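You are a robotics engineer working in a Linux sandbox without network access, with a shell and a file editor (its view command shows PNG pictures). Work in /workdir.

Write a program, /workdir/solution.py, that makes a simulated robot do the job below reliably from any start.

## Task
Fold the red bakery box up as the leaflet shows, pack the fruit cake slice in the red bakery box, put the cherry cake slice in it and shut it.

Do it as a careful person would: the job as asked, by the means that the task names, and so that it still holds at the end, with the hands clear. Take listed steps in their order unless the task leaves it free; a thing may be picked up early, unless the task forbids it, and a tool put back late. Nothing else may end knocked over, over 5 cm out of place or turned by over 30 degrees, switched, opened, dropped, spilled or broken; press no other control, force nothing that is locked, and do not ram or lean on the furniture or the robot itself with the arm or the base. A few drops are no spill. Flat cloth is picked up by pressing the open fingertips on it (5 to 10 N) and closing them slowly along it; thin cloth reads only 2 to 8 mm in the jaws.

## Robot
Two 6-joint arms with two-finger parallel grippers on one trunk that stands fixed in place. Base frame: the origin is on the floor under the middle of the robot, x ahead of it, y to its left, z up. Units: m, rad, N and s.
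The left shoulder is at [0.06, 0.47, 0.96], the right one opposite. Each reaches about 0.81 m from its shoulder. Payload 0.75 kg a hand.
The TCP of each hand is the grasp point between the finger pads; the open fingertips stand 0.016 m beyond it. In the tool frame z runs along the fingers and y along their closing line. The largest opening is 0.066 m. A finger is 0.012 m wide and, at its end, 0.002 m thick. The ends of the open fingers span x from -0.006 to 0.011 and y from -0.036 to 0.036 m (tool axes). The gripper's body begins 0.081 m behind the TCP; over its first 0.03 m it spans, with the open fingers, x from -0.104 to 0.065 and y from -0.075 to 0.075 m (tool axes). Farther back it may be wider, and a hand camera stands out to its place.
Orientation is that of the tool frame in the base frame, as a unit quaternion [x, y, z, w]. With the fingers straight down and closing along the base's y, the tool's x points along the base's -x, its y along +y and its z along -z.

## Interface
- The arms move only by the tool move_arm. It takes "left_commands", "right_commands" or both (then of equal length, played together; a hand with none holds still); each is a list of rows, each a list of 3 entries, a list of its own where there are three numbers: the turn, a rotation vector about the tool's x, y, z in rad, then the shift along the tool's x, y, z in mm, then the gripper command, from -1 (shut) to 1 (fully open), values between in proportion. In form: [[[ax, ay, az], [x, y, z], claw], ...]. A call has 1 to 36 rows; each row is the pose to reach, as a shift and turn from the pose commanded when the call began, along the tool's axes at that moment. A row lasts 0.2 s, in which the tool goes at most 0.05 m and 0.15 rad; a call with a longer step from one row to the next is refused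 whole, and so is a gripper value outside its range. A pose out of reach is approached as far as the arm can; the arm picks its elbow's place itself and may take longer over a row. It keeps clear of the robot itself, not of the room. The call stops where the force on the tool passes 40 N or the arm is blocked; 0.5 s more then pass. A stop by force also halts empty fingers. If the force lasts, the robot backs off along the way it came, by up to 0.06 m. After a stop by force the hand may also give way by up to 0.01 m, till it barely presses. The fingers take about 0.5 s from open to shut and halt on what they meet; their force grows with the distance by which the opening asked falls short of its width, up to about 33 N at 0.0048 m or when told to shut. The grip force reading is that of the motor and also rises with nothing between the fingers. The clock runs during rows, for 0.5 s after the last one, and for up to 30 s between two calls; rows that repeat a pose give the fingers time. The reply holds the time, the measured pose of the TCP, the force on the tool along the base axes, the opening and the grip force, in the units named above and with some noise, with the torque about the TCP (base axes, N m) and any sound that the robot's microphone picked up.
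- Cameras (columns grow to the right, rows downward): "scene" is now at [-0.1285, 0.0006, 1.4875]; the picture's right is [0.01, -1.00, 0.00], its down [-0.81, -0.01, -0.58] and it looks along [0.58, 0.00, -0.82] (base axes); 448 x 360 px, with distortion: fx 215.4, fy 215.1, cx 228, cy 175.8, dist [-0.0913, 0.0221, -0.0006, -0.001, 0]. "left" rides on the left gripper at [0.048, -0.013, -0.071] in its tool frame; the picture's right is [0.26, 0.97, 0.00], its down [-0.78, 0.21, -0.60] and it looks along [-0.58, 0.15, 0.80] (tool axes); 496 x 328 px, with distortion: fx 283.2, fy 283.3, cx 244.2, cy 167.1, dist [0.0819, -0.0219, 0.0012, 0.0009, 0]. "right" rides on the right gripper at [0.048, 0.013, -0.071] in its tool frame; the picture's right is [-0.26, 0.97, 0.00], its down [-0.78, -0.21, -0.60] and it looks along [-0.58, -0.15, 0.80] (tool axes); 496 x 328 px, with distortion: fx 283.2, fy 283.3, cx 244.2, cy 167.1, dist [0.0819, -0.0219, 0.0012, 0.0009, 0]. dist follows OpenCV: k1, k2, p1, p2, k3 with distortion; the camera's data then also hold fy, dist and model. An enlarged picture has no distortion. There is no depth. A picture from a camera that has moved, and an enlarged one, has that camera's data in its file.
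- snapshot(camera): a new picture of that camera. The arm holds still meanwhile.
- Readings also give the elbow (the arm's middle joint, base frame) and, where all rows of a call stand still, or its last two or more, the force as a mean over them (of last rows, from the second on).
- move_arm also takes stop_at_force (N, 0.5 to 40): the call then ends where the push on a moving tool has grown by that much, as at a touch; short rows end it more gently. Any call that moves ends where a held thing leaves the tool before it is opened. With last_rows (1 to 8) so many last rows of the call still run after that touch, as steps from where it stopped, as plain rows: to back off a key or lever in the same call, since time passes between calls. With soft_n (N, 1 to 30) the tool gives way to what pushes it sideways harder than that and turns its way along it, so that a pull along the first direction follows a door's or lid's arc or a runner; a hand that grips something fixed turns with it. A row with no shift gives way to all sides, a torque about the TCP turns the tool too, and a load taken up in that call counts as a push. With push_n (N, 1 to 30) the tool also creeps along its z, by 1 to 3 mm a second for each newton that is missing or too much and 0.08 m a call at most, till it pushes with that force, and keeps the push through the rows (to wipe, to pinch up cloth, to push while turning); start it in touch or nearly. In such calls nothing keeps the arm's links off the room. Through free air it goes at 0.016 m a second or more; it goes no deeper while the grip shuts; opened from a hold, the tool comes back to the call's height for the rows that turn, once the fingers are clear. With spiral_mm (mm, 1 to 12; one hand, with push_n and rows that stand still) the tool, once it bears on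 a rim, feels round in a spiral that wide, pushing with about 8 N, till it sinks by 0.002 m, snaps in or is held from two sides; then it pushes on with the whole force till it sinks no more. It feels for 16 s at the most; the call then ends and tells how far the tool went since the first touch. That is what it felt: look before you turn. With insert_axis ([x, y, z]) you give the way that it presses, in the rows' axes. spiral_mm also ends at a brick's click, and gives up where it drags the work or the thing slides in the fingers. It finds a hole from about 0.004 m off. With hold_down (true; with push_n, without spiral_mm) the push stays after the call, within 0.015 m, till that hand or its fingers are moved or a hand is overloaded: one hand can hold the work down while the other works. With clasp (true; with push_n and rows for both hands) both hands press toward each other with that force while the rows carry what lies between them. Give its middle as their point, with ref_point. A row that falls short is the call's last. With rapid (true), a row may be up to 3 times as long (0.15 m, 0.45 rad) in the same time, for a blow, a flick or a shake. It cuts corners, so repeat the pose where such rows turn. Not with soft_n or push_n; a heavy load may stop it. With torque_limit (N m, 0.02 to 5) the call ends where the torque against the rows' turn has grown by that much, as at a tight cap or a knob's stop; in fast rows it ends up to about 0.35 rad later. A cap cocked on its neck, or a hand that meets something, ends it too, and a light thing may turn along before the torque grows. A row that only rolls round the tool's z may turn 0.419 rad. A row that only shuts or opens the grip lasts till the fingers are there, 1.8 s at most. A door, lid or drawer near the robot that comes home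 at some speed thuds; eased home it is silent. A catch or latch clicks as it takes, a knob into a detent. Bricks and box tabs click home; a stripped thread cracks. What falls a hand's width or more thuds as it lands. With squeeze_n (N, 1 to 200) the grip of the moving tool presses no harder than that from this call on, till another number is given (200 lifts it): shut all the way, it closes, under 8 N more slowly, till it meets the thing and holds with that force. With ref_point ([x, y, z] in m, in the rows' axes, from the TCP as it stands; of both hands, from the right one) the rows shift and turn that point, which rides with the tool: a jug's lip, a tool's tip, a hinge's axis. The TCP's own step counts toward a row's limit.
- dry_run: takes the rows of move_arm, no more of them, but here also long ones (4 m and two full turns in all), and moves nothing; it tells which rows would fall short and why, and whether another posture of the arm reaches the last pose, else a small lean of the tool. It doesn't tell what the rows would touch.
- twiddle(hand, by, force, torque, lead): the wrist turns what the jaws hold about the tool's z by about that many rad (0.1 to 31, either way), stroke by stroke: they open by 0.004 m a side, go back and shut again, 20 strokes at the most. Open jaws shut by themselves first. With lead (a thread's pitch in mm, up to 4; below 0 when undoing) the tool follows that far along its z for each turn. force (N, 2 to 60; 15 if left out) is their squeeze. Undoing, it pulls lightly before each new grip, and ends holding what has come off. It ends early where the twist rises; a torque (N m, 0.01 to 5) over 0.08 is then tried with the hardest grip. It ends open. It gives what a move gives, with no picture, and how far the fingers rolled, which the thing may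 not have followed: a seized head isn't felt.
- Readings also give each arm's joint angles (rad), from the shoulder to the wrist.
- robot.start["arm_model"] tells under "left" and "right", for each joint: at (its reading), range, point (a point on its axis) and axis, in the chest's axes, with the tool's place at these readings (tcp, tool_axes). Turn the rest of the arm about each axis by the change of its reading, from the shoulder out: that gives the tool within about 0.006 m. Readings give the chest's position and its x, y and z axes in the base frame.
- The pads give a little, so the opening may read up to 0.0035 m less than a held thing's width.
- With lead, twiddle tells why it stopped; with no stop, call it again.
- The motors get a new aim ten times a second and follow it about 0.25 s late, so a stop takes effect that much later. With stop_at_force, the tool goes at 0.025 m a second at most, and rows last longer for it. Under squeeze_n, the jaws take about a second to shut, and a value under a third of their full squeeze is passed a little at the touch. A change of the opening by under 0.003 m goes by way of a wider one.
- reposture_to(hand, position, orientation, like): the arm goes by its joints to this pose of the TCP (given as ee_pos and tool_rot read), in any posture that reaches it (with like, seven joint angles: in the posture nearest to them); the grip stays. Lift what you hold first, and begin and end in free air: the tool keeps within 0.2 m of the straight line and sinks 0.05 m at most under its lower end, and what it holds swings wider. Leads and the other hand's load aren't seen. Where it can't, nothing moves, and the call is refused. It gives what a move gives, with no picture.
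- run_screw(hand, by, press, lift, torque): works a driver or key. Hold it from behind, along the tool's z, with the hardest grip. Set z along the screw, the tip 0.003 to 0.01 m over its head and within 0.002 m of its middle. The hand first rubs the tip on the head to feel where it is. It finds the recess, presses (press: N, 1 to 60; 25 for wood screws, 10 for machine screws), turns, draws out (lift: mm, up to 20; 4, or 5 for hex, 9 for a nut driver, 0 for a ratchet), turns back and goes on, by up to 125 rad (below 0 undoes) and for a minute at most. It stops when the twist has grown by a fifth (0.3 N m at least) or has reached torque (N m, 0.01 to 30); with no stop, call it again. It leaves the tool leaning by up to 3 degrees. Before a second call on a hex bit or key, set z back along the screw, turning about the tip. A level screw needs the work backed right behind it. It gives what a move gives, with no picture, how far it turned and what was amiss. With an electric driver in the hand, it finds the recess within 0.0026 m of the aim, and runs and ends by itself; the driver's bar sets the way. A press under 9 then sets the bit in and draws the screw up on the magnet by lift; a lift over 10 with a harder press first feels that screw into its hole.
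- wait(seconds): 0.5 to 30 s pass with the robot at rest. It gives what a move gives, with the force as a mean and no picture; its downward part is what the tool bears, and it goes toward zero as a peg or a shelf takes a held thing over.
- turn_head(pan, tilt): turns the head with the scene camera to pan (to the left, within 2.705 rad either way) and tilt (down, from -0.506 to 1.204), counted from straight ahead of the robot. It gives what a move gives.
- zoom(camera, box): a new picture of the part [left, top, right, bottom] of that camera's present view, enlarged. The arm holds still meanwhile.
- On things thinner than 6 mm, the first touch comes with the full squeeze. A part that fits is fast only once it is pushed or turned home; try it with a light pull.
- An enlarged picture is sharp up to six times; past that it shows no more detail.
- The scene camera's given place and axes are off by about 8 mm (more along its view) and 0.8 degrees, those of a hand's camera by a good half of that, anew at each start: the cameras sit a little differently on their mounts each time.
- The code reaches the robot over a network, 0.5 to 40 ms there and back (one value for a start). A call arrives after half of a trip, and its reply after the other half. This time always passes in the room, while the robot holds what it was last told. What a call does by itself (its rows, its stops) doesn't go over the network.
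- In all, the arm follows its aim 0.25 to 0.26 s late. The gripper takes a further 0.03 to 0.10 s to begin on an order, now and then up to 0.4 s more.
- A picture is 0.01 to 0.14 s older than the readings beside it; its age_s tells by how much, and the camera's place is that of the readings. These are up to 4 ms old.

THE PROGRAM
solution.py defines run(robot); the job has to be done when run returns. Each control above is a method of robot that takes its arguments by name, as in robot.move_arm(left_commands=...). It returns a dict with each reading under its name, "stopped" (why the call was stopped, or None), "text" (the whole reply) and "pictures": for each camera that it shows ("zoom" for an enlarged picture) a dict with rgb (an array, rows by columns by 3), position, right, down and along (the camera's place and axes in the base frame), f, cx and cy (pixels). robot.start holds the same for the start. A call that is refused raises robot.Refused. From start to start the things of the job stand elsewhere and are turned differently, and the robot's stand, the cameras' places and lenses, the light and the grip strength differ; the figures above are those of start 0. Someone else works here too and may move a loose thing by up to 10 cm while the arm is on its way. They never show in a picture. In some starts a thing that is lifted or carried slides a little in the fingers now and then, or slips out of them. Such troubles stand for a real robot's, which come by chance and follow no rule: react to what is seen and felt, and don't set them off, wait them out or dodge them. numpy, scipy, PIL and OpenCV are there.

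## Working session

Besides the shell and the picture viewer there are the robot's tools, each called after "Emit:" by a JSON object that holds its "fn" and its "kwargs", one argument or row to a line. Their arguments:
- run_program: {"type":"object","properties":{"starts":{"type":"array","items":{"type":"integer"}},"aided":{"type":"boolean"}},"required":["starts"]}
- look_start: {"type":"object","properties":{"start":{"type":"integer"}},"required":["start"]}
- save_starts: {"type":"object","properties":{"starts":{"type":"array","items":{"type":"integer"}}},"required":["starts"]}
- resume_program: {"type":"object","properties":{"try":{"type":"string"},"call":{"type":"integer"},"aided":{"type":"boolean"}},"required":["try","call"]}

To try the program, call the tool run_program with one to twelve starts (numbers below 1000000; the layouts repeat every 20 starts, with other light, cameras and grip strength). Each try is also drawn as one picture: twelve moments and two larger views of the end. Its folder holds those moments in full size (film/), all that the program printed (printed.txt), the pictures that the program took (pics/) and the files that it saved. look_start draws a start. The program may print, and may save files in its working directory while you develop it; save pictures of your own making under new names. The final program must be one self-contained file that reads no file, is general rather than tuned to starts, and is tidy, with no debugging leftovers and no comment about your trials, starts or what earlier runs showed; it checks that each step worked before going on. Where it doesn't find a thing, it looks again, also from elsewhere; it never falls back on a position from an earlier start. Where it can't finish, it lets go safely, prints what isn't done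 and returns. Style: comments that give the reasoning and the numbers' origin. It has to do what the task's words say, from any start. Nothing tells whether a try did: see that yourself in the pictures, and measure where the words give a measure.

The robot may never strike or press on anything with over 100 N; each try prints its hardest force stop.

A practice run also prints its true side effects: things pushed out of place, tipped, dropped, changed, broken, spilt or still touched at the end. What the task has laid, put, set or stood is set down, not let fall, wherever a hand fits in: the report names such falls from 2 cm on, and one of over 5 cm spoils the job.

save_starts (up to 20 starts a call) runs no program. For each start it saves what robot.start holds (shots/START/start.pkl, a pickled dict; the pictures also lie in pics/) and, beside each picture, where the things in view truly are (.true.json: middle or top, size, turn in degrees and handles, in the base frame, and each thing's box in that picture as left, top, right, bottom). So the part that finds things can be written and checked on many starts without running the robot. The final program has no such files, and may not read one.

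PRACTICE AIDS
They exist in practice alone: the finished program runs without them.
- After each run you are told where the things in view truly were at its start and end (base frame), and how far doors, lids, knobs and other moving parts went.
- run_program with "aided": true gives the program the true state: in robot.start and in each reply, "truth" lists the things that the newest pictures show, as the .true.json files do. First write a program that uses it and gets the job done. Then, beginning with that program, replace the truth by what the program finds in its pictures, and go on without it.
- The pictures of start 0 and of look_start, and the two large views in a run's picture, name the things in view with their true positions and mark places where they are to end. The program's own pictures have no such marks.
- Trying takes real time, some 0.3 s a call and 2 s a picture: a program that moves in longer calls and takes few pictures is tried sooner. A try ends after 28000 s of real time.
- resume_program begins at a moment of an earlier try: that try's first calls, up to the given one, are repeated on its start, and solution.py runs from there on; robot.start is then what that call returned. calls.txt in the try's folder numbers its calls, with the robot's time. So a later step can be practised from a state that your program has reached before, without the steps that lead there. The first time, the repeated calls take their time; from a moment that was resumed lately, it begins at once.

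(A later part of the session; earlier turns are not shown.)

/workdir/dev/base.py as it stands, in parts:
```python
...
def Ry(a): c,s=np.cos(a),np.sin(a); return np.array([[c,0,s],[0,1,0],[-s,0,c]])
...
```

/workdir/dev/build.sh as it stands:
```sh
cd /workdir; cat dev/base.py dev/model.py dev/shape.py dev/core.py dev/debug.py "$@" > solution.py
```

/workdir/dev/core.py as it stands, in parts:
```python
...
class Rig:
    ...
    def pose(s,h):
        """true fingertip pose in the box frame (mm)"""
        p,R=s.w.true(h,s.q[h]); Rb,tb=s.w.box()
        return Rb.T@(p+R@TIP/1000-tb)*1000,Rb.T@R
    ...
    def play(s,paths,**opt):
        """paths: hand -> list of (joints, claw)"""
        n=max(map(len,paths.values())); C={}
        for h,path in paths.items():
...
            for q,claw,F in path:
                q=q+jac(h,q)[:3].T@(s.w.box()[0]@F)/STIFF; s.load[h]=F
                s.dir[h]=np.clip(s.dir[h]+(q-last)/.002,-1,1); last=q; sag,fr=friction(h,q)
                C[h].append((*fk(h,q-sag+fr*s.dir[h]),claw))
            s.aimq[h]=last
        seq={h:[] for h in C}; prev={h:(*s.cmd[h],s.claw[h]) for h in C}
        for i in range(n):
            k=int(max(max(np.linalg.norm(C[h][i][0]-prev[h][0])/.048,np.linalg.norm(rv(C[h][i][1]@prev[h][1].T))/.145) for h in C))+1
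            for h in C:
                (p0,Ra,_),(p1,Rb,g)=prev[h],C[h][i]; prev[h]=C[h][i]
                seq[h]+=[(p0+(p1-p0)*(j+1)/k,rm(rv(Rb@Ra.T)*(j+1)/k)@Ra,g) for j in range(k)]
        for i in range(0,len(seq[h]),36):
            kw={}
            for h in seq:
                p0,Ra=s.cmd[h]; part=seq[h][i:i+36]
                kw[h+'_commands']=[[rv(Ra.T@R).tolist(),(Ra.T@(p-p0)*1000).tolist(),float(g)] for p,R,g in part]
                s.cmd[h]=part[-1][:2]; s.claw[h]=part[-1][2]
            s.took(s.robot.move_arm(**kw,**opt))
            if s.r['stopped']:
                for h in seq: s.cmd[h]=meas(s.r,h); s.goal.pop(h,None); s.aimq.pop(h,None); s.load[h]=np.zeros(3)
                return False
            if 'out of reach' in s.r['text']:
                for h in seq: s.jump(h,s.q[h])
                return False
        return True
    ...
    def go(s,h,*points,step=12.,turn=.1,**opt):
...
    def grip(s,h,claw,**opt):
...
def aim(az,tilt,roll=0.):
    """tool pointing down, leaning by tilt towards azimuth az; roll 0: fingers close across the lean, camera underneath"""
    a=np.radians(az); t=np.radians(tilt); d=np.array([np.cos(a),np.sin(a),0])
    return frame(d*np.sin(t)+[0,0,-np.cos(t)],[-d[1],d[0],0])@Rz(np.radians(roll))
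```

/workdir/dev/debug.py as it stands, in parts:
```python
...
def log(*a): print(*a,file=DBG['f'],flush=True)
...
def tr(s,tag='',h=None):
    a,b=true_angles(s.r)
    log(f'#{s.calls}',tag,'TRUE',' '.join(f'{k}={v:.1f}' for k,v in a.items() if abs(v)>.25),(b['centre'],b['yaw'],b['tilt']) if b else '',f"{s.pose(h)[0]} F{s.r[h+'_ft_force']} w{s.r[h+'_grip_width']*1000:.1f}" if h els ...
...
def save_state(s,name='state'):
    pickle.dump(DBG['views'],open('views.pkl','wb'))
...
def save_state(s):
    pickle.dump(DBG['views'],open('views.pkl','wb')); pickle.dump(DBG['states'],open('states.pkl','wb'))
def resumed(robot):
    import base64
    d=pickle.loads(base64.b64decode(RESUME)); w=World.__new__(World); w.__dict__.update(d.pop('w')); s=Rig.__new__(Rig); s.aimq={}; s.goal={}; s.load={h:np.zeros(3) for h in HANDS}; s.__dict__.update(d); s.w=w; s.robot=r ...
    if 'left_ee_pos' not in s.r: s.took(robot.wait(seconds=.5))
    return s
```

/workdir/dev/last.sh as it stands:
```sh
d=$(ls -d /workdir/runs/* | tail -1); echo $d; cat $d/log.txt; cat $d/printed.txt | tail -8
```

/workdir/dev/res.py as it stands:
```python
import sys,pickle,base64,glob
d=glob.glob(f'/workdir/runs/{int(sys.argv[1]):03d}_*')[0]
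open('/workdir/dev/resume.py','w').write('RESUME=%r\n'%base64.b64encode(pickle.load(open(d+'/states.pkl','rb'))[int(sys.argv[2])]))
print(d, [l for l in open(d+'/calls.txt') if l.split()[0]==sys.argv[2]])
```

```bash
cd /workdir; sed -i 's/s.dir\[h\]=np.clip(s.dir\[h\]+(q-last)\/.002,-1,1); last=q/s.dir[h]=np.clip(s.dir[h]+(q-last)\/.002,-1,1)*(F[2]>-8); last=q/' dev/core.py; python dev/res.py 25 7; cat > dev/e1.py <<'E'
def run(robot):
    s=resumed(robot); h='left'; t0=time.time()
    try:
        def tool(t): return Ry(-np.radians(t))@aim(-90,0,0)
        sd=-np.sign(tool(0)[0,1])
        def tips():
            p,R=s.pose(h); w=s.r[h+'_grip_width']*500; return p+R[:,1]*sd*w,p-R[:,1]*sd*w,w
        def T(tag):
            o,i,w=tips(); tr(s,f'{tag} out {o} in {i} w {2*w:.1f} F {s.r[h+"_ft_force"]} T {s.r[h+"_torque"]} gf {s.r[h+"_grip_force"]}')
        zi,zo,t=4.1,1.3,1.9
        s.go(h,([-101.5,0,(zi+zo)/2],tool(t),1,[0,0,-26])); T('both')
        s.grip(h,.2,squeeze_n=6); T('shut')
        o,A,w=tips(); A[2]=zi
        for aa in ((3,),(10,),(20,30),(40,48)):
            s.go(h,*[(A+tool(t-a)[:,1]*sd*w,tool(t-a),None,[0,0,-24]) for a in aa],turn=.12); T(f'roll {aa}')
        s.grip(h,1); T('open')
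        p,R=s.pose(h); s.go(h,(p-R[:,2]*20+[0,0,10],R)); T('away')
    finally: save_state(s); log(time.time()-t0)
E
sh dev/build.sh dev/setup.py dev/resume.py dev/e1.py
```

```text
/workdir/runs/025_start0 ['7 5.9 s move_arm\n']
```

Emit:
{"fn": "resume_program", "kwargs": {
  "try": "025_start0",
  "call": 7,
  "aided": true
}}

```text
start 0: the program ran to its end; ended at 20 s after 8 calls; force stops 0; side effects: none; picture: runs/026_start0/film.png
truly, at the start (base frame, m): red bakery box middle [0.351, 0.151, 0.741], turned 32.0 degrees; fruit cake slice middle [0.536, -0.107, 0.76], turned -56.0 degrees; red bakery box inside top [0.35, 0.153, 0.743], turned 32.0 degrees; cherry cake slice middle [0.613, -0.061, 0.76], turned -63.0 degrees; red bakery box back wall middle [0.298, 0.236, 0.741], turned to -0.0 degrees (shut 90.0, open 0.0); red bakery box left side middle [0.264, 0.097, 0.741], turned to -0.0 degrees (shut 90.0, open 0.0); red bakery box left back ear middle [0.212, 0.182, 0.741], turned to 0.0 degrees (shut 90.0, open 0.0); red bakery box front wall middle [0.404, 0.067, 0.741], turned to -0.0 degrees (shut 90.0, open 0.0); red bakery box right side middle [0.438, 0.205, 0.741], turned to -0.0 degrees (shut 90.0, open 0.0); red bakery box right back ear middle [0.385, 0.29, 0.741], turned to 0.0 degrees (shut 90.0, open 0.0); red bakery box left front ear middle [0.317, 0.013, 0.741], turned to -0.0 degrees (shut 90.0, open 0.0); red bakery box wall top middle [0.419, 0.042, 0.741], turned to -0.0 degrees (shut 90.0, open 0.0); red bakery box lid middle [0.248, 0.316, 0.741], turned to 0.0 degrees (shut 90.0, open 0.0); red bakery box right front ear middle [0.49, 0.12, 0.741], turned to -0.0 degrees (shut 90.0, open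 0.0); red bakery box inner wall middle [0.434, 0.018, 0.741], turned to 0.0 degrees (shut 90.0, open 0.0); red bakery box right lid wing middle [0.324, 0.367, 0.741], turned to 0.0 degrees (shut 90.0, open 0.0)
truly, at the end (base frame, m): red bakery box middle [0.353, 0.162, 0.741], turned 31.0 degrees; fruit cake slice middle [0.536, -0.107, 0.76], turned -56.0 degrees; red bakery box inside top [0.352, 0.163, 0.743], turned 31.0 degrees; cherry cake slice middle [0.613, -0.061, 0.76], turned -63.0 degrees; red bakery box left side middle [0.265, 0.109, 0.742], turned to 0.7 degrees (shut 90.0, open 0.0); red bakery box left front ear middle [0.317, 0.023, 0.742], turned to 0.3 degrees (shut 90.0, open 0.0); red bakery box left back ear middle [0.214, 0.194, 0.742], turned to 0.2 degrees (shut 90.0, open 0.0); red bakery box front wall middle [0.404, 0.076, 0.742], turned to 0.2 degrees (shut 90.0, open 0.0); red bakery box back wall middle [0.301, 0.247, 0.741], turned to 0.0 degrees (shut 90.0, open 0.0); red bakery box wall top middle [0.419, 0.052, 0.742], turned to -0.0 degrees (shut 90.0, open 0.0); red bakery box inner wall middle [0.434, 0.027, 0.742], turned to -0.0 degrees (shut 90.0, open 0.0); red bakery box right side middle [0.44, 0.215, 0.742], turned to 0.1 degrees (shut 90.0, open 0.0); red bakery box right front ear middle [0.492, 0.129, 0.742], turned to 0.2 degrees (shut 90.0, open 0.0); red bakery box right back ear middle [0.389, 0.3, 0.742], turned to 0.2 degrees (shut 90.0, open 0.0); red bakery box lid middle [0.252, 0.328, 0.742], turned to -0.0 degrees (shut 90.0, open 0.0); red bakery box right lid wing middle [0.329, 0.378, 0.742], turned to 0.0 degrees (shut 90.0, open 0.0)
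truly, parts that move: red bakery box back wall turns from 90 (shut) to 0 (open) degrees: -0 at the start, -0 to 0.1 on the way, 0 at the end; red bakery box left side turns from 90 (shut) to 0 (open) degrees: -0 at the start, -0 to 2.9 on the way, 0.7 at the end; red bakery box left back ear turns from 90 (shut) to 0 (open) degrees: 0 at the start, 0 to 0.2 on the way, 0.2 at the end; red bakery box front wall turns from 90 (shut) to 0 (open) degrees: -0 at the start, -0 to 0.3 on the way, 0.2 at the end; red bakery box right side turns from 90 (shut) to 0 (open) degrees: -0 at the start, -0 to 0.1 on the way, 0.1 at the end; red bakery box right back ear turns from 90 (shut) to 0 (open) degrees: 0 at the start, 0 to 0.2 on the way, 0.2 at the end; red bakery box left front ear turns from 90 (shut) to 0 (open) degrees: -0 at the start, -0 to 0.3 on the way, 0.3 at the end; red bakery box wall top turns from 90 (shut) to 0 (open) degrees: -0 at the start, -0 to -0 on the way, -0 at the end
```

```bash
sh /workdir/dev/last.sh
```

```text
/workdir/runs/026_start0
#8 both out [-134.6    3.1    2.1] in [-68.7   2.8   4. ] w 66.0 F [-1.1, 2.7, 8.4] T [0.02, -0.12, -0.07] gf 0.0 TRUE  ([0.351, 0.152, 0.741], 32.0, 0) 
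#9 shut out [-129.2    3.8    2. ] in [-70.3   3.6   4.1] w 59.0 F [-1.0, 5.4, 8.6] T [0.0, -0.37, -0.14] gf 4.2 TRUE  ([0.349, 0.151, 0.741], 32.0, 0) 
#10 roll (3,) out [-129.1    3.9    4.4] in [-70.2   3.6   4. ] w 58.9 F [6.6, -12.2, 8.6] T [0.62, -0.23, 0.04] gf 5.0 TRUE sideL=2.9 ([0.349, 0.151, 0.741], 32.0, 0) 
#11 roll (10,) out [-120.5    5.2   10.1] in [-73.1   4.5   4. ] w 47.8 F [4.2, -1.8, 10.9] T [0.21, -0.41, -0.09] gf 0.1 TRUE sideL=0.5 ([0.347, 0.15, 0.742], 31.0, 0) 
#12 roll (20, 30) out [-110.3   11.4   21.1] in [-74.9  10.3   4.1] w 39.3 F [-9.3, 7.6, 6.3] T [-0.02, -0.25, 0.02] gf 0.0 TRUE sideL=0.5 ([0.344, 0.152, 0.741], 31.0, 0) 
#13 roll (40, 48) out [-100.8   13.4   30.6] in [-72.1  12.2   4. ] w 39.1 F [-11.3, 5.7, 9.9] T [0.03, -0.22, 0.06] gf 0.0 TRUE sideL=0.4 ([0.345, 0.155, 0.741], 31.0, 0) 
#14 open out [-114.2   11.4   47.9] in [-68.7  10.1   3.8] w 63.3 F [-16.2, 8.7, 21.1] T [0.09, 0.07, 0.23] gf 0.1 TRUE sideL=0.7 fearL=0.3 front=0.3 ([0.349, 0.155, 0.741], 31.0, 0) 
#15 away out [-101.4    9.8   73.8] in [-53.9   8.2  28. ] w 66.0 F [-1.3, -0.7, -8.4] T [0.02, -0.34, 0.07] gf 0.1 TRUE sideL=0.7 fearL=0.3 ([0.353, 0.162, 0.741], 31.0, 0) 
16.38751459121704
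```

```bash
cd /workdir; ls; ls dev; wc -l dev/*.py; cat dev/base.py
```

```text
dev
pics
runs
shots
solution.py
start0
base.py
build.sh
core.py
debug.py
e1.py
e2.py
last.sh
model.py
mont.py
res.py
resume.py
setup.py
shape.py
sysid.py
   49 dev/base.py
  157 dev/core.py
   31 dev/debug.py
   18 dev/e1.py
   10 dev/e2.py
  152 dev/model.py
   10 dev/mont.py
    4 dev/res.py
    1 dev/resume.py
   26 dev/setup.py
   15 dev/shape.py
   18 dev/sysid.py
  491 total
import time, pickle, json
import numpy as np, cv2
from scipy.spatial.transform import Rotation as Rot, Slerp
np.set_printoptions(precision=4, suppress=True, linewidth=200)
def unit(v):
    v=np.asarray(v,float); return v/np.linalg.norm(v)
def frame(z,y):
    z=unit(z); y=unit(np.asarray(y,float)-z*np.dot(z,y)); return np.column_stack([np.cross(y,z),y,z])
def rv(R): return Rot.from_matrix(R).as_rotvec()
def rm(v): return Rot.from_rotvec(np.asarray(v,float)).as_matrix()
def meas(r,h): return np.array(r[h+'_ee_pos']), Rot.from_quat(r[h+'_tool_rot']).as_matrix()
SH={'left':np.array([0.06,0.47,0.96]),'right':np.array([0.06,-0.47,0.96])}
MIR={'left':np.array([-1,1,1,-1,1,-1.]),'right':np.ones(6)}
UP=np.hypot(0.06,0.3); UPA=np.arctan2(0.06,0.3); FORE=0.3; HAND=0.1997
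R0=np.array([[0,0,1.],[0,1,0],[-1,0,0]])
QLO=np.array([-3.054,-1.815,0.035,-3.054,-1.832,-3.054]); QHI=np.array([3.054,1.221,3.106,3.054,2.199,3.054])
def Rx(a): c,s=np.cos(a),np.sin(a); return np.array([[1,0,0],[0,c,-s],[0,s,c]])
def Ry(a): c,s=np.cos(a),np.sin(a); return np.array([[c,0,s],[0,1,0],[-s,0,c]])
def Rz(a): c,s=np.cos(a),np.sin(a); return np.array([[c,-s,0],[s,c,0],[0,0,1]])
def chain(h,q):
    A=Rz(q[0]); e=SH[h]+A@Ry(q[1])@np.array([0.06,0,0.3])
    B=A@Ry(q[1]+q[2]-np.pi/2); w=e+B[:,0]*FORE
    C=B@Rx(q[3]); D=C@Ry(q[4]); R=D@Rx(q[5])@R0; p=w+R[:,2]*HAND
    return p,R,np.array([[0,0,1],A[:,1],A[:,1],B[:,0],C[:,1],D[:,0]]),np.array([SH[h],SH[h],e,w,w,w])
def fk(h,q): return chain(h,q)[:2]
def jac(h,q):
    p,R,ax,pt=chain(h,q); return np.vstack([np.cross(ax,p-pt).T,ax.T])
def ik(h,p,R,near=None):
    w=p-R[:,2]*HAND-SH[h]; q0=np.arctan2(w[1],w[0]); r=np.hypot(w[0],w[1]); d=np.hypot(r,w[2])
    if d>UP+FORE-1e-4: return None
    a=np.arccos((UP**2+d*d-FORE**2)/(2*UP*d)); b=np.arccos((UP**2+FORE**2-d*d)/(2*UP*FORE))
    q1=np.arctan2(r,w[2])-a-UPA; q2=np.pi-b+UPA
    M=(Rz(q0)@Ry(q1+q2-np.pi/2)).T@R@R0.T
    q4=np.arccos(np.clip(M[0,0],-1,1)); q3=np.arctan2(M[1,0],-M[2,0]); q5=np.arctan2(M[0,1],M[0,2])
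    wrap=lambda x:(x+np.pi)%(2*np.pi)-np.pi
    c=[np.array([q0,q1,q2,q3,q4,q5]),np.array([q0,q1,q2,wrap(q3+np.pi),-q4,wrap(q5+np.pi)])]
    return c[0] if near is None else min(c,key=lambda x:np.abs(x-near).sum())
def qread(r,h): return np.delete(np.array(r[h+'_joint angles']),2)*MIR[h]
def q7(h,q): return np.insert(q*MIR[h],2,0).tolist()
def project(c,P):
    d=np.asarray(P,float)-c['position']; z=d@np.asarray(c['along']); x=d@np.asarray(c['right'])/z; y=d@np.asarray(c['down'])/z
    if 'dist' in c:
        k1,k2,p1,p2,_=c['dist']; r=np.minimum(x*x+y*y,2.5); k=1+k1*r+k2*r*r
        x,y=x*k+2*p1*x*y+p2*(r+2*x*x),y*k+p1*(r+2*y*y)+2*p2*x*y
    return np.stack([c['cx']+c['f']*x,c['cy']+c.get('fy',c['f'])*y],-1)
def grav(h,q):
    p,R,ax,pt=chain(h,q); e,w=pt[2],pt[3]
    ms=[(0.8,(SH[h]+e)/2,2),(0.6,(e+w)/2,3),(1.1,w+R[:,2]*.06-R[:,0]*.02,6)]
    return np.array([sum(-m*9.81*np.cross(ax[j],c-pt[j])[2] for m,c,n in ms if j<n) for j in range(6)])
```

```bash
cd /workdir; cat dev/model.py; cat dev/shape.py
```

```text
TABLE=0.74; CARD=3.0
def _mirror(p): return [(-x,y) for x,y in p]
def _sym(p): return p+_mirror(p)[::-1]
_side=[(76.5,-70.7),(127.8,-70.7),(127.8,70.7),(76.5,70.7)]
_fear=[(80,-70.7),(80,-130.3),(116.5,-130.3),(126.3,-111.5),(126.3,-70.7)]
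_bear=[(80,70.7),(80,129.3),(116.5,129.3),(126.3,110),(126.3,70.7)]
_wing=[(72,131.5),(80,133.7),(88,138.7),(96,146.7),(104,157),(116,178),(116,239.5),(72,257)]
# name: parent, hinge point, hinge axis, outline
PANELS={'base':(None,(0,0),(1,0),_sym([(76.5,-74),(76.5,74)])),
 'sideR':('base',(76.5,0),(0,-1),_side),'sideL':('base',(-76.5,0),(0,1),_mirror(_side)),
 'fearR':('sideR',(0,-70.7),(-1,0),_fear),'fearL':('sideL',(0,-70.7),(-1,0),_mirror(_fear)),
 'bearR':('sideR',(0,70.7),(1,0),_bear),'bearL':('sideL',(0,70.7),(1,0),_mirror(_bear)),
 'front':('base',(0,-74),(-1,0),_sym([(78,-74),(78,-125.2)])),
 'top':('front',(0,-125.2),(-1,0),_sym([(74.5,-125.2),(74.5,-132)])),
 'inner':('top',(0,-132),(-1,0),_sym([(74,-132),(71.3,-181.2)])),
 'back':('base',(0,74),(1,0),_sym([(77.5,74),(77.5,125.2)])),
 'lid':('back',(0,125.2),(1,0),_sym([(72.5,125.2),(72.5,263.2)])),
 'wingR':('lid',(72,0),(0,-1),_wing),'wingL':('lid',(-72,0),(0,1),_mirror(_wing)),
 'flap':('lid',(0,263.2),(1,0),_sym([(68,263.2),(56.5,307)]))}
NAMES=list(PANELS); HINGES=NAMES[1:]
TRUE={'sideR':'right side','sideL':'left side','fearR':'right front ear','fearL':'left front ear','bearR':'right back ear','bearL':'left back ear','front':'front wall','top':'wall top','inner':'inner wall','back':'back wall','lid':'lid','wingR':'right lid wing','wingL':'left lid wing','flap':'lid flap'}
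def panel_frames(ang):
    """flat coordinates (mm, z=0 mid card) -> box frame (mm, z=0 table)"""
    F={'base':(np.eye(3),np.array([0,0,CARD/2]))}
    for n in HINGES:
        par,pt,ax,_=PANELS[n]; R,t=F[par]; a=np.radians(ang.get(n,0)); Q=Rx(a*ax[0]) if ax[0] else Ry(a*ax[1]); o=np.array([*pt,0.])
        F[n]=(R@Q,t+R@(o-Q@o))
    return F
def _inside(poly,xy,margin=0.):
    p=np.array(poly,float); e=np.roll(p,-1,0)-p; n=np.c_[e[:,1],-e[:,0]]/np.linalg.norm(e,axis=1)[:,None]
    n*=np.sign(((p-p.mean(0))*n).sum(1))[:,None]
    return (xy@n.T-(p*n).sum(1)).max(-1)<margin
def _edge_samples(step=4.):
    S=[]
    for i,n in enumerate(NAMES):
        p=np.array(PANELS[n][3],float)
        for a,b in zip(p,np.roll(p,-1,0)):
            L=np.linalg.norm(b-a); t=(b-a)/L; o=np.array([t[1],-t[0]]); o*=np.sign(o@(a-p.mean(0)))
            k=max(1,int(L/step))
            for s in (np.arange(k)+.5)/k:
                x=a+(b-a)*s
                if any(_inside(PANELS[m][3],x+o*.8,.01) for m in NAMES if m!=n): continue
                if n=='inner' and o[1]<-.9 and 24<abs(x[0])<61:
                    if not 27<abs(x[0])<58: continue
                    x=x+o*3
                if n=='base': continue
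                S.append([i,*x,*o])
    for sx in (1,-1):
        for x in np.arange(27,59,4.): S+= [[0,sx*x,-66.2,0,-1],[0,sx*x,-70.2,0,1]]
        S+=[[0,sx*24,-68.2,sx,0],[0,sx*60.5,-68.2,-sx,0]]*2
    return np.array(S)
EDGES=_edge_samples()
def redness(rgb):
    f=cv2.GaussianBlur(rgb.astype(np.float32),(0,0),.7)
    return (f[...,0]-.5*(f[...,1]+f[...,2]))
def cam_in(c,R,t):
    """camera c seen from a frame (R,t in m), in mm"""
    d=dict(c); d['position']=R.T@(np.array(c['position'])-t)*1000
    for k in ('right','down','along'): d[k]=R.T@np.array(c[k])
    return d
def edge_points(ang,eye,rows=EDGES,side=None):
    F=panel_frames(ang); idx=rows[:,0].astype(int)
    R=np.array([F[n][0] for n in NAMES])[idx]; t=np.array([F[n][1] for n in NAMES])[idx]
    P=R[:,:,0]*rows[:,1:2]+R[:,:,1]*rows[:,2:3]+t; N=R[:,:,2]
    facing=((eye-P)*N).sum(1)/np.linalg.norm(eye-P,axis=1)
    if side is None: side=np.sign(facing)
    return P+N*side[:,None]*CARD/2,R[:,:,0]*rows[:,3:4]+R[:,:,1]*rows[:,4:5],N,facing
def hidden(ang,eye,P,own,margin=1.):
    F=panel_frames(ang); out=np.zeros(len(P),bool)
    for i,n in enumerate(NAMES):
        R,t=F[n]; e=R.T@(eye-t); q=(P-t)@R; s=e[2]/(e[2]-q[:,2]+1e-9)
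        out|=(own!=i)&(s>0)&(q[:,2]*np.sign(e[2])<0)&_inside(PANELS[n][3],e[:2]+(q[:,:2]-e[:2])*s[:,None],margin)
    return out
def moved(c,d,about):
    """camera turned by d[3:] (rad) about a point and shifted by d[:3]"""
    Q=rm(d[3:]); o=dict(c); o['position']=about+Q@(c['position']-about)+d[:3]
    for k in ('right','down','along'): o[k]=Q@c[k]
    return o
def draw(c,ang,rgb=None,sc=2):
    im=cv2.resize(c['rgb'] if rgb is None else rgb,None,fx=sc,fy=sc,interpolation=cv2.INTER_CUBIC)
    P,O,N,f=edge_points(ang,c['position']); v=~hidden(ang,c['position'],P,EDGES[:,0])&((P-c['position'])@c['along']>20)
    for u in (project(c,P[v])+.5)*sc-.5:
        if np.abs(u).max()<5000: cv2.circle(im,(int(round(u[0])),int(round(u[1]))),1,(0,255,0),-1)
    return im
def find_edges(c,ang,red,bad,reach):
    eye=c['position']; P,O,N,facing=edge_points(ang,eye)
    ok=(np.abs(facing)>.15)&((P-eye)@c['along']>25)&~hidden(ang,eye,P,EDGES[:,0])
    u=project(c,P); T=np.cross(N,O); t=project(c,P+T*.5)-u; n=np.c_[t[:,1],-t[:,0]]; n/=np.linalg.norm(n,axis=1)[:,None]+1e-9
    n*=np.sign((n*(project(c,P+O*.5)-u)).sum(1))[:,None]
    H,W=red.shape; ok&=(u[:,0]>2)&(u[:,0]<W-3)&(u[:,1]>2)&(u[:,1]<H-3)
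    i=np.flatnonzero(ok)
    if len(i)==0: return i,u[i],n[i],facing[i]
    s=np.arange(-reach-2,reach+2.01,.5); g=(u[i,None]+n[i,None]*s[None,:,None]).astype(np.float32)
    prof=cv2.remap(red,g[...,0],g[...,1],cv2.INTER_LINEAR,borderMode=cv2.BORDER_REPLICATE); b=cv2.remap(bad,g[...,0],g[...,1],cv2.INTER_NEAREST,borderValue=1)
    lvl=np.percentile(prof.max(1),70)
    drop=(prof[:,:-6]-prof[:,6:])/(prof[:,:-6]+.25*lvl); drop[(b[:,:-6]+b[:,6:])>0]=0; s=s[3:-3]
    drop=np.where(prof[:,:-6]>.3*lvl,drop,0)
    k=np.argmax(np.minimum(drop,.6)*(1-.4*np.abs(s)/reach),1); r=np.arange(len(i))
    grad=(prof[:,2:-4]-prof[:,4:-2]); w=np.maximum(grad,0)**2*(np.abs(np.arange(len(s))-k[:,None])<=4)
    at=(w*s).sum(1)/(w.sum(1)+1e-6); good=drop[r,k]>.25
    return i[good],(u[i]+n[i]*at[:,None])[good],n[i][good],np.sign(facing[i][good])
def finger_mask(rgb):
    f=cv2.GaussianBlur(rgb.astype(np.float32),(0,0),1); m=((f.max(2)<.5*np.percentile(f.max(2),85))&(f[...,0]<1.5*f[...,1]+8)).astype(np.uint8)
    m=cv2.morphologyEx(m,cv2.MORPH_OPEN,np.ones((7,7),np.uint8))
    return cv2.dilate(m,np.ones((9,9),np.uint8))
def fit(c,ang,about,prior,free={},reaches=(30,20,12,8,5,3,3)):
    red=redness(c['rgb']); bad=finger_mask(c['rgb']); names=list(free); x=np.zeros(6+len(names)); sig=np.r_[prior,[free[n] for n in names]]
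    st=lambda x:(moved(c,x[:6],about),{**ang,**{n:ang.get(n,0)+x[6+j] for j,n in enumerate(names)}})
    eps=np.r_[[.05]*3,[2e-4]*3,[.05]*len(names)]
    for reach in reaches:
        cc,a=st(x); i,uv,n,side=find_edges(cc,a,red,bad,reach)
        if len(i)<8: return cc,a,x,None
        def res(x):
            cc,a=st(x); return ((project(cc,edge_points(a,cc['position'],EDGES[i],side)[0])-uv)*n).sum(1)
        r=res(x); J=np.column_stack([(res(x+np.eye(len(x))[j]*eps[j])-r)/eps[j] for j in range(len(x))]); d=np.zeros(len(x))
        for k in range(8):
            e=r+J@d; sc=max(.7,reach/3*.8**k); w=1/(1+(e/sc)**2)**2/(2*sc)**2
            A=J.T@(J*w[:,None])+np.diag(sig**-2.); d=-np.linalg.solve(A,J.T@(w*r)+x/sig**2)
        x=x+d
    e=res(x); cc,a=st(x)
    return cc,a,x,dict(n=len(i),inl=int((np.abs(e)<1.5).sum()),rms=float(np.sqrt(np.median(e**2))),sd=np.sqrt(np.diag(np.linalg.inv(A))),i=i,e=e)
TIPX=3.3; TIPZ=16.
def finger_edges(w):
    P=[];D=[];O=[]
    for s in (1,-1):
        y=w/2
        for u in np.linspace(2,30,12):
            P.append([8.25+.2*u,s*(y+1.8+.42*u),15.9-u]); D.append([.2,s*.42,-1]); O.append([1,0,.3])
            P.append([-1.65-.35*u,s*(y-.1+.1*u),15.9-u]); D.append([-.35,s*.1,-1]); O.append([0,-s,0])
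        for x in np.linspace(.3,6.3,6): P.append([x,s*(y-.1),15.9]); D.append([1,0,0]); O.append([0,-s,0])
    return np.array(P),np.array(D),np.array(O)
def fit_mount(c,w):
    """c: hand camera in the tool frame (mm); w: opening in mm"""
    P,D,O=finger_edges(w); g=cv2.GaussianBlur(c['rgb'].astype(np.float32).max(2),(0,0),.7); g=np.log(g+15); x=np.zeros(6); sig=np.array([4,4,4,.005,.005,.005]); eps=[.05]*3+[2e-4]*3
    pr=lambda x,P:project(moved(c,x,c['position']),P)
    for reach in (40,25,15,8,4,3,3):
        u=pr(x,P); t=pr(x,P+D*.3)-u; n=np.c_[t[:,1],-t[:,0]]; n/=np.linalg.norm(n,axis=1)[:,None]; n*=np.sign((n*(pr(x,P+O*.3)-u)).sum(1))[:,None]
        s=np.arange(-reach,reach+.01,.5); q=(u[:,None]+n[:,None]*s[None,:,None]).astype(np.float32)
        prof=cv2.remap(g,q[...,0],q[...,1],cv2.INTER_LINEAR,borderMode=cv2.BORDER_REPLICATE); gr=prof[:,2:]-prof[:,:-2]; k=gr.argmax(1); s=s[1:-1]
        lin=np.exp(prof); wt=np.maximum(lin[:,2:]-lin[:,:-2],0)**2*(np.abs(np.arange(len(s))-k[:,None])<=4); r=-(wt*s).sum(1)/(wt.sum(1)+1e-9)
        ok=(gr.max(1)>.1)&(u[:,0]>5)&(u[:,0]<g.shape[1]-6)&(u[:,1]<g.shape[0]-6)
        J=np.column_stack([((pr(x+np.eye(6)[j]*eps[j],P)-u)*n).sum(1)/eps[j] for j in range(6)]); d=np.zeros(6)
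        for k in range(8):
            e=r+J@d; sc=max(.6,reach/2*.75**k); wgt=ok/(1+(e/sc)**2)**2/sc**2
            d=-np.linalg.solve(J.T@(J*wgt[:,None])+np.diag(sig**-2.),J.T@(wgt*r)+x/sig**2)
        x=x+d
    return moved(c,x,c['position']),x,float((ok&(np.abs(r+J@d)<1)).mean())
def cam_out(c,R,t):
    d=dict(c); d['position']=R@c['position']/1000+t
    for k in ('right','down','along'): d[k]=R@c[k]
    return d
def cam_R(c): return np.column_stack([c['right'],c['down'],c['along']])
def _slab(x0,x1,y0,y1,z0,z1,r):
    """spheres (x, y, z, radius) that fill a block, mm"""
    ax=lambda a,b:np.linspace(a+r,b-r,int(np.ceil((b-a-2*r)/(1.3*r)))+1) if b-a>2*r else [(a+b)/2]
    return [(x,y,z,r) for x in ax(x0,x1) for y in ax(y0,y1) for z in ax(z0,z1)]
BODY=np.array(_slab(-33,28,-68,68,-98,-64,12)+_slab(-33,30,-36,36,-135,-95,18)+_slab(-104,-55,-23,23,-132,-82,15)+[(-45,0,-112,12),(54,0,-78,19)]+[(0,0,z,28) for z in (-150,-175,-200)],float)
def arm_spheres(h,q):
    p,R,ax,pt=chain(h,q); e,w=pt[2]*1000,pt[3]*1000
    return np.vstack([np.c_[BODY[:,:3]@R.T+p*1000,BODY[:,3]],[[*(w+(e-w)*t),30] for t in np.linspace(.1,1,8)]])
def finger_spheres(w):
    S=[]
    for s in (1,-1):
        for u in (1.5,6,12,20,30,42,55,68):
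            t=min(1.9+.32*u,20); r=t/2; xa,xb=8.3+.2*u,-1.7-.35*u
            for x in np.linspace(xb+r,xa-r,3): S.append((x,s*(w/2+.1*u+r),16-u,r))
    return np.array(S)
```

```bash
cd /workdir; cat dev/core.py
```

```text
HANDS=('left','right')
I_BOX=slice(0,3); I_ANG=slice(3,17); I_SCENE=slice(17,23); I_ARM={'left':slice(23,45),'right':slice(45,67)}
ARM_SD=np.r_[.015,.02,.025,.045,.045,.045, 9,9,7, .008,.008,.008, .002,.004,.02,.02, 1.5,1.5,1.5,.009,.009,.009]
class World:
    def __init__(s,x,y,yaw):
        s.x=np.zeros(67); s.x[:3]=x,y,yaw
        s.P=np.diag(np.r_[10,10,.05,np.full(14,.3),[7,7,7,.011,.011,.011],ARM_SD,ARM_SD]**2); s.mount={}
    def box(s,x=None):
        x=s.x if x is None else x
        return Rz(x[2]),np.array([x[0]/1000,x[1]/1000,TABLE])
    def ang(s,x=None): return dict(zip(HINGES,(s.x if x is None else x)[I_ANG]))
    def expect(s,name,a=None,sd=5.):
        i=3+HINGES.index(name); s.P[i,:]=0; s.P[:,i]=0; s.P[i,i]=sd**2
        if a is not None: s.x[i]=a
    def shake(s,mm,rad=None):
        s.P[I_BOX,I_BOX]+=np.diag([mm,mm,mm/120 if rad is None else rad])**2
    def travelled(s,h,dq):
        i=np.arange(I_ARM[h].stop-6,I_ARM[h].stop); rho=np.exp(-dq/1.5)
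        s.x[i]*=rho; s.P[i,:]*=rho; s.P[:,i]*=rho; s.P[i,i]+=(1-rho**2)*ARM_SD[-6:]**2
    def true(s,h,q,x=None):
        a=(s.x if x is None else x)[I_ARM[h]]; g=grav(h,q); g[1:3]-=[5,3]
        p,R=fk(h,q+a[:6]+np.r_[0,a[12:16]*g[1:5],0])
        return p+(a[6:9]+a[16:19])/1000,rm(a[9:12]+a[19:22])@R
    def joints(s,h,p,R,near):
        q=ik(h,p,R,near)
        if q is None: q=near
        for k in range(8):
            tp,tR=s.true(h,q); e=np.r_[p-tp,rv(R@tR.T)*.2]
            if np.abs(e).max()<1e-4: return q
            J=jac(h,q)*np.array([1,1,1,.2,.2,.2])[:,None]; q=q+np.clip(np.linalg.solve(J.T@J+1e-6*np.eye(6),J.T@e),-.3,.3)
        return q if np.abs(e).max()<2e-3 else None
    def camera(s,name,c,q,x=None):
        x=s.x if x is None else x
        if name=='scene':
            d=x[I_SCENE]; c={**c,**{k:np.array(c[k]) for k in ('position','right','down','along')}}
            c=moved(c,np.r_[d[:3]/1000,d[3:]],c['position'])
        else:
            p,R=s.true(name,q,x); c={**c,**cam_out(s.mount[name],R,p)}
        return cam_in(c,*s.box(x))
    def fit(s,name,c,q=None,reaches=(12,8,5,3,3),commit=True):
        red=redness(c['rgb']); bad=finger_mask(c['rgb']); c0=s.camera(name,c,q); R0_=cam_R(c0)
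        def par(x):
            k=s.camera(name,c,q,x); return np.r_[k['position']-c0['position'],rv(cam_R(k)@R0_.T)*100,x[I_ANG]]
        sd=np.sqrt(np.diag(s.P)); H=np.zeros((20,67)); H[6:,I_ANG]=np.eye(14); p0=par(s.x)
        for j in np.r_[np.arange(67)[I_BOX],np.arange(67)[I_SCENE if name=='scene' else I_ARM[name]]]:
            x=s.x.copy(); x[j]+=sd[j]*.01; H[:,j]=(par(x)-p0)/(sd[j]*.01)
        S=H@s.P@H.T+1e-6*np.eye(20); L=np.linalg.cholesky(S); K=s.P@H.T@np.linalg.inv(L).T; z=np.zeros(20)
        for reach in reaches:
            x=s.x+K@z; cc=s.camera(name,c,q,x); a=s.ang(x); i,uv,n,side=find_edges(cc,a,red,bad,reach)
            if len(i)<8: return None
            def res(d):
                k=moved(cc,np.r_[d[:3],d[3:6]/100],cc['position']); b={m:a[m]+d[6+j] for j,m in enumerate(HINGES)}
                return ((project(k,edge_points(b,k['position'],EDGES[i],side)[0])-uv)*n).sum(1)
            r=res(np.zeros(20)); J=np.column_stack([(res(e*.02)-r)/.02 for e in np.eye(20)])@L; d=np.zeros(20)
            for k in range(8):
                e=r+J@d; sc=max(.8,reach/2*.8**k); w=1/(1+(e/sc)**2)**2/(2*sc)**2
                A=J.T@(J*w[:,None])+np.eye(20); d=-np.linalg.solve(A,J.T@(w*r)+z)
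            z=z+d
        good=np.abs(r+J@d)<1.5; x=s.x+K@z
        info=dict(n=len(i),inl=int(good.sum()),z=float(np.linalg.norm(z)),seen={m:int((good&(EDGES[i,0]==j)).sum()) for j,m in enumerate(NAMES)},x=x,P=s.P-K@(np.eye(20)-np.linalg.inv(A))@K.T)
        if commit: s.x,s.P=info['x'],info['P']
        return info

def friction(h,q):
    g=grav(h,q)
    return np.array([0,2+3*g[1],4,14*g[3],6*g[4],0])/1000,np.array([2.5,8+1.65*abs(g[1]),8,2.5,3.5,2.5])/1000
STIFF=np.array([125,450,400,30,100,30.])
class Stuck(Exception): pass
class Rig:
    def __init__(s,robot,world):
        s.robot=robot; s.w=world; s.r=robot.start; s.cmd={}; s.q={}; s.dir={h:np.zeros(6) for h in HANDS}; s.claw={h:1. for h in HANDS}; s.sounds=[]; s.aimq={}; s.goal={}; s.load={h:np.zeros(3) for h in HANDS}; s.calls=0; s.scene={k:v for k,v in robot.start['pictures']['scene'].items() if k!='rgb'}
        for h in HANDS: s.q[h]=s.read(h); s.cmd[h]=fk(h,s.q[h]-friction(h,s.q[h])[0])
    def read(s,h):
        q=qread(s.r,h); p,R=meas(s.r,h); fp,fR=fk(h,q); J=jac(h,q); W=np.diag([1/.0002]*3+[1/.002]*3)**2
        return q+np.linalg.solve(J.T@W@J+np.eye(6)/.001**2,J.T@W@np.r_[p-fp,rv(R@fR.T)])
    def took(s,r):
        s.r=r; s.calls+=1
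        for h in HANDS:
            q=s.read(h); s.w.travelled(h,np.linalg.norm(q-s.q[h])); s.q[h]=q
        for l in r['text'].split('\n'):
            if any(k in l for k in ('sound','click','thud','heard')): s.sounds.append(l); log('SOUND',l)
            if 'out of reach' in l or l.startswith('stopped'): log('!!',l)
    def pose(s,h):
        """true fingertip pose in the box frame (mm)"""
        p,R=s.w.true(h,s.q[h]); Rb,tb=s.w.box()
        return Rb.T@(p+R@TIP/1000-tb)*1000,Rb.T@R
    def solve(s,h,p,R,near=None):
        Rb,tb=s.w.box(); R=Rb@R; q=s.w.joints(h,tb+(Rb@p-R@TIP)/1000,R,s.q[h] if near is None else near)
        if q is None or (q<QLO+.02).any() or (q>QHI-.02).any() or q[2]<.3: raise Stuck(f'{h} hand cannot reach {p} {q}')
        return q
    def jump(s,h,q):
        p,R=fk(h,q-friction(h,q)[0]); q0=s.q[h]
        r=s.robot.reposture_to(hand=h,position=p.tolist(),orientation=Rot.from_matrix(R).as_quat().tolist(),like=q7(h,q))
        s.cmd[h]=(p,R); s.dir[h]=np.zeros(6); s.took(r); s.aimq[h]=q; s.goal.pop(h,None); s.load[h]=np.zeros(3)
    def play(s,paths,**opt):
        """paths: hand -> list of (joints, claw)"""
        n=max(map(len,paths.values())); C={}
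        for h,path in paths.items():
            path=path+[path[-1]]*(n-len(path)); C[h]=[]; last=s.aimq.get(h,s.q[h])
            for q,claw,F in path:
                q=q+jac(h,q)[:3].T@(s.w.box()[0]@F)/STIFF; s.load[h]=F
                s.dir[h]=np.clip(s.dir[h]+(q-last)/.002,-1,1)*(F[2]>-8); last=q; sag,fr=friction(h,q)
                C[h].append((*fk(h,q-sag+fr*s.dir[h]),claw))
            s.aimq[h]=last
        seq={h:[] for h in C}; prev={h:(*s.cmd[h],s.claw[h]) for h in C}
        for i in range(n):
            k=int(max(max(np.linalg.norm(C[h][i][0]-prev[h][0])/.048,np.linalg.norm(rv(C[h][i][1]@prev[h][1].T))/.145) for h in C))+1
            for h in C:
                (p0,Ra,_),(p1,Rb,g)=prev[h],C[h][i]; prev[h]=C[h][i]
                seq[h]+=[(p0+(p1-p0)*(j+1)/k,rm(rv(Rb@Ra.T)*(j+1)/k)@Ra,g) for j in range(k)]
        for i in range(0,len(seq[h]),36):
            kw={}
            for h in seq:
                p0,Ra=s.cmd[h]; part=seq[h][i:i+36]
                kw[h+'_commands']=[[rv(Ra.T@R).tolist(),(Ra.T@(p-p0)*1000).tolist(),float(g)] for p,R,g in part]
                s.cmd[h]=part[-1][:2]; s.claw[h]=part[-1][2]
            s.took(s.robot.move_arm(**kw,**opt))
            if s.r['stopped']:
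                for h in seq: s.cmd[h]=meas(s.r,h); s.goal.pop(h,None); s.aimq.pop(h,None); s.load[h]=np.zeros(3)
                return False
            if 'out of reach' in s.r['text']:
                for h in seq: s.jump(h,s.q[h])
                return False
        return True
    def path(s,h,points,step=12.,turn=.1):
        """points: (p,R,claw) in the box frame; straight lines between them"""
        p0,Ra=s.goal.get(h) or s.pose(h); q=s.q[h]; g0=s.claw[h]; F0=s.load[h]; out=[]
        for p,R,g,F in points:
            p=np.asarray(p,float); R=Ra if R is None else R; g=g0 if g is None else g; w=rv(R@Ra.T); F=np.zeros(3) if F is None else np.array(F,float)
            k=int(max(np.linalg.norm(p-p0)/step,np.linalg.norm(w)/turn,np.linalg.norm(F-F0)/6))+1
            for t in (np.arange(k)+1)/k:
                q=s.solve(h,p0+(p-p0)*t,rm(w*t)@Ra,q); out.append((q,g0+(g-g0)*t,F0+(F-F0)*t))
            p0,Ra,g0,F0=p,R,g,F
        s.goal[h]=(p0,Ra)
        return out
    def go(s,h,*points,step=12.,turn=.1,**opt):
        return s.play({h:s.path(h,[(tuple(p)+(None,)*3)[:4] for p in points],step,turn)},**opt)
    def grip(s,h,claw,**opt):
        s.took(s.robot.move_arm(**{h+'_commands':[[[0,0,0],[0,0,0],claw]]},**opt)); s.claw[h]=claw
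    def calibrate(s,h,c,r):
        p,R=meas(r,h); m,x,ok=fit_mount(cam_in(c,R,p),r[h+'_grip_width']*1000)
        s.w.mount[h]={k:m[k] for k in ('position','right','down','along')}; return ok
    def look(s,name,tag='',**kw):
        if name=='scene':
            c=s.scene
            u,v=project(s.w.camera('scene',c,None),kw.pop('at',[0,50,20])); k=kw.pop('half',60)
            u=np.clip(u,k,447-k); v=np.clip(v,k*.8,359-k*.8)
            r=s.robot.zoom(camera='scene',box=[int(u-k),int(v-k*.8),int(u+k),int(v+k*.8)]); c=r['pictures']['zoom']
        else: r=s.robot.snapshot(camera=name); c=r['pictures'][name]
        q=s.q.get(name); DBG['views'].append((tag,name,c,q,s.w.x.copy(),s.w.P.copy(),r.get('truth')))
        info=s.w.fit(name,c,q,**kw); debug_view(s,name,c,q,info,tag,r)
        return info
TIP=np.array([TIPX,0,TIPZ])
def aim(az,tilt,roll=0.):
    """tool pointing down, leaning by tilt towards azimuth az; roll 0: fingers close across the lean, camera underneath"""
    a=np.radians(az); t=np.radians(tilt); d=np.array([np.cos(a),np.sin(a),0])
    return frame(d*np.sin(t)+[0,0,-np.cos(t)],[-d[1],d[0],0])@Rz(np.radians(roll))
```

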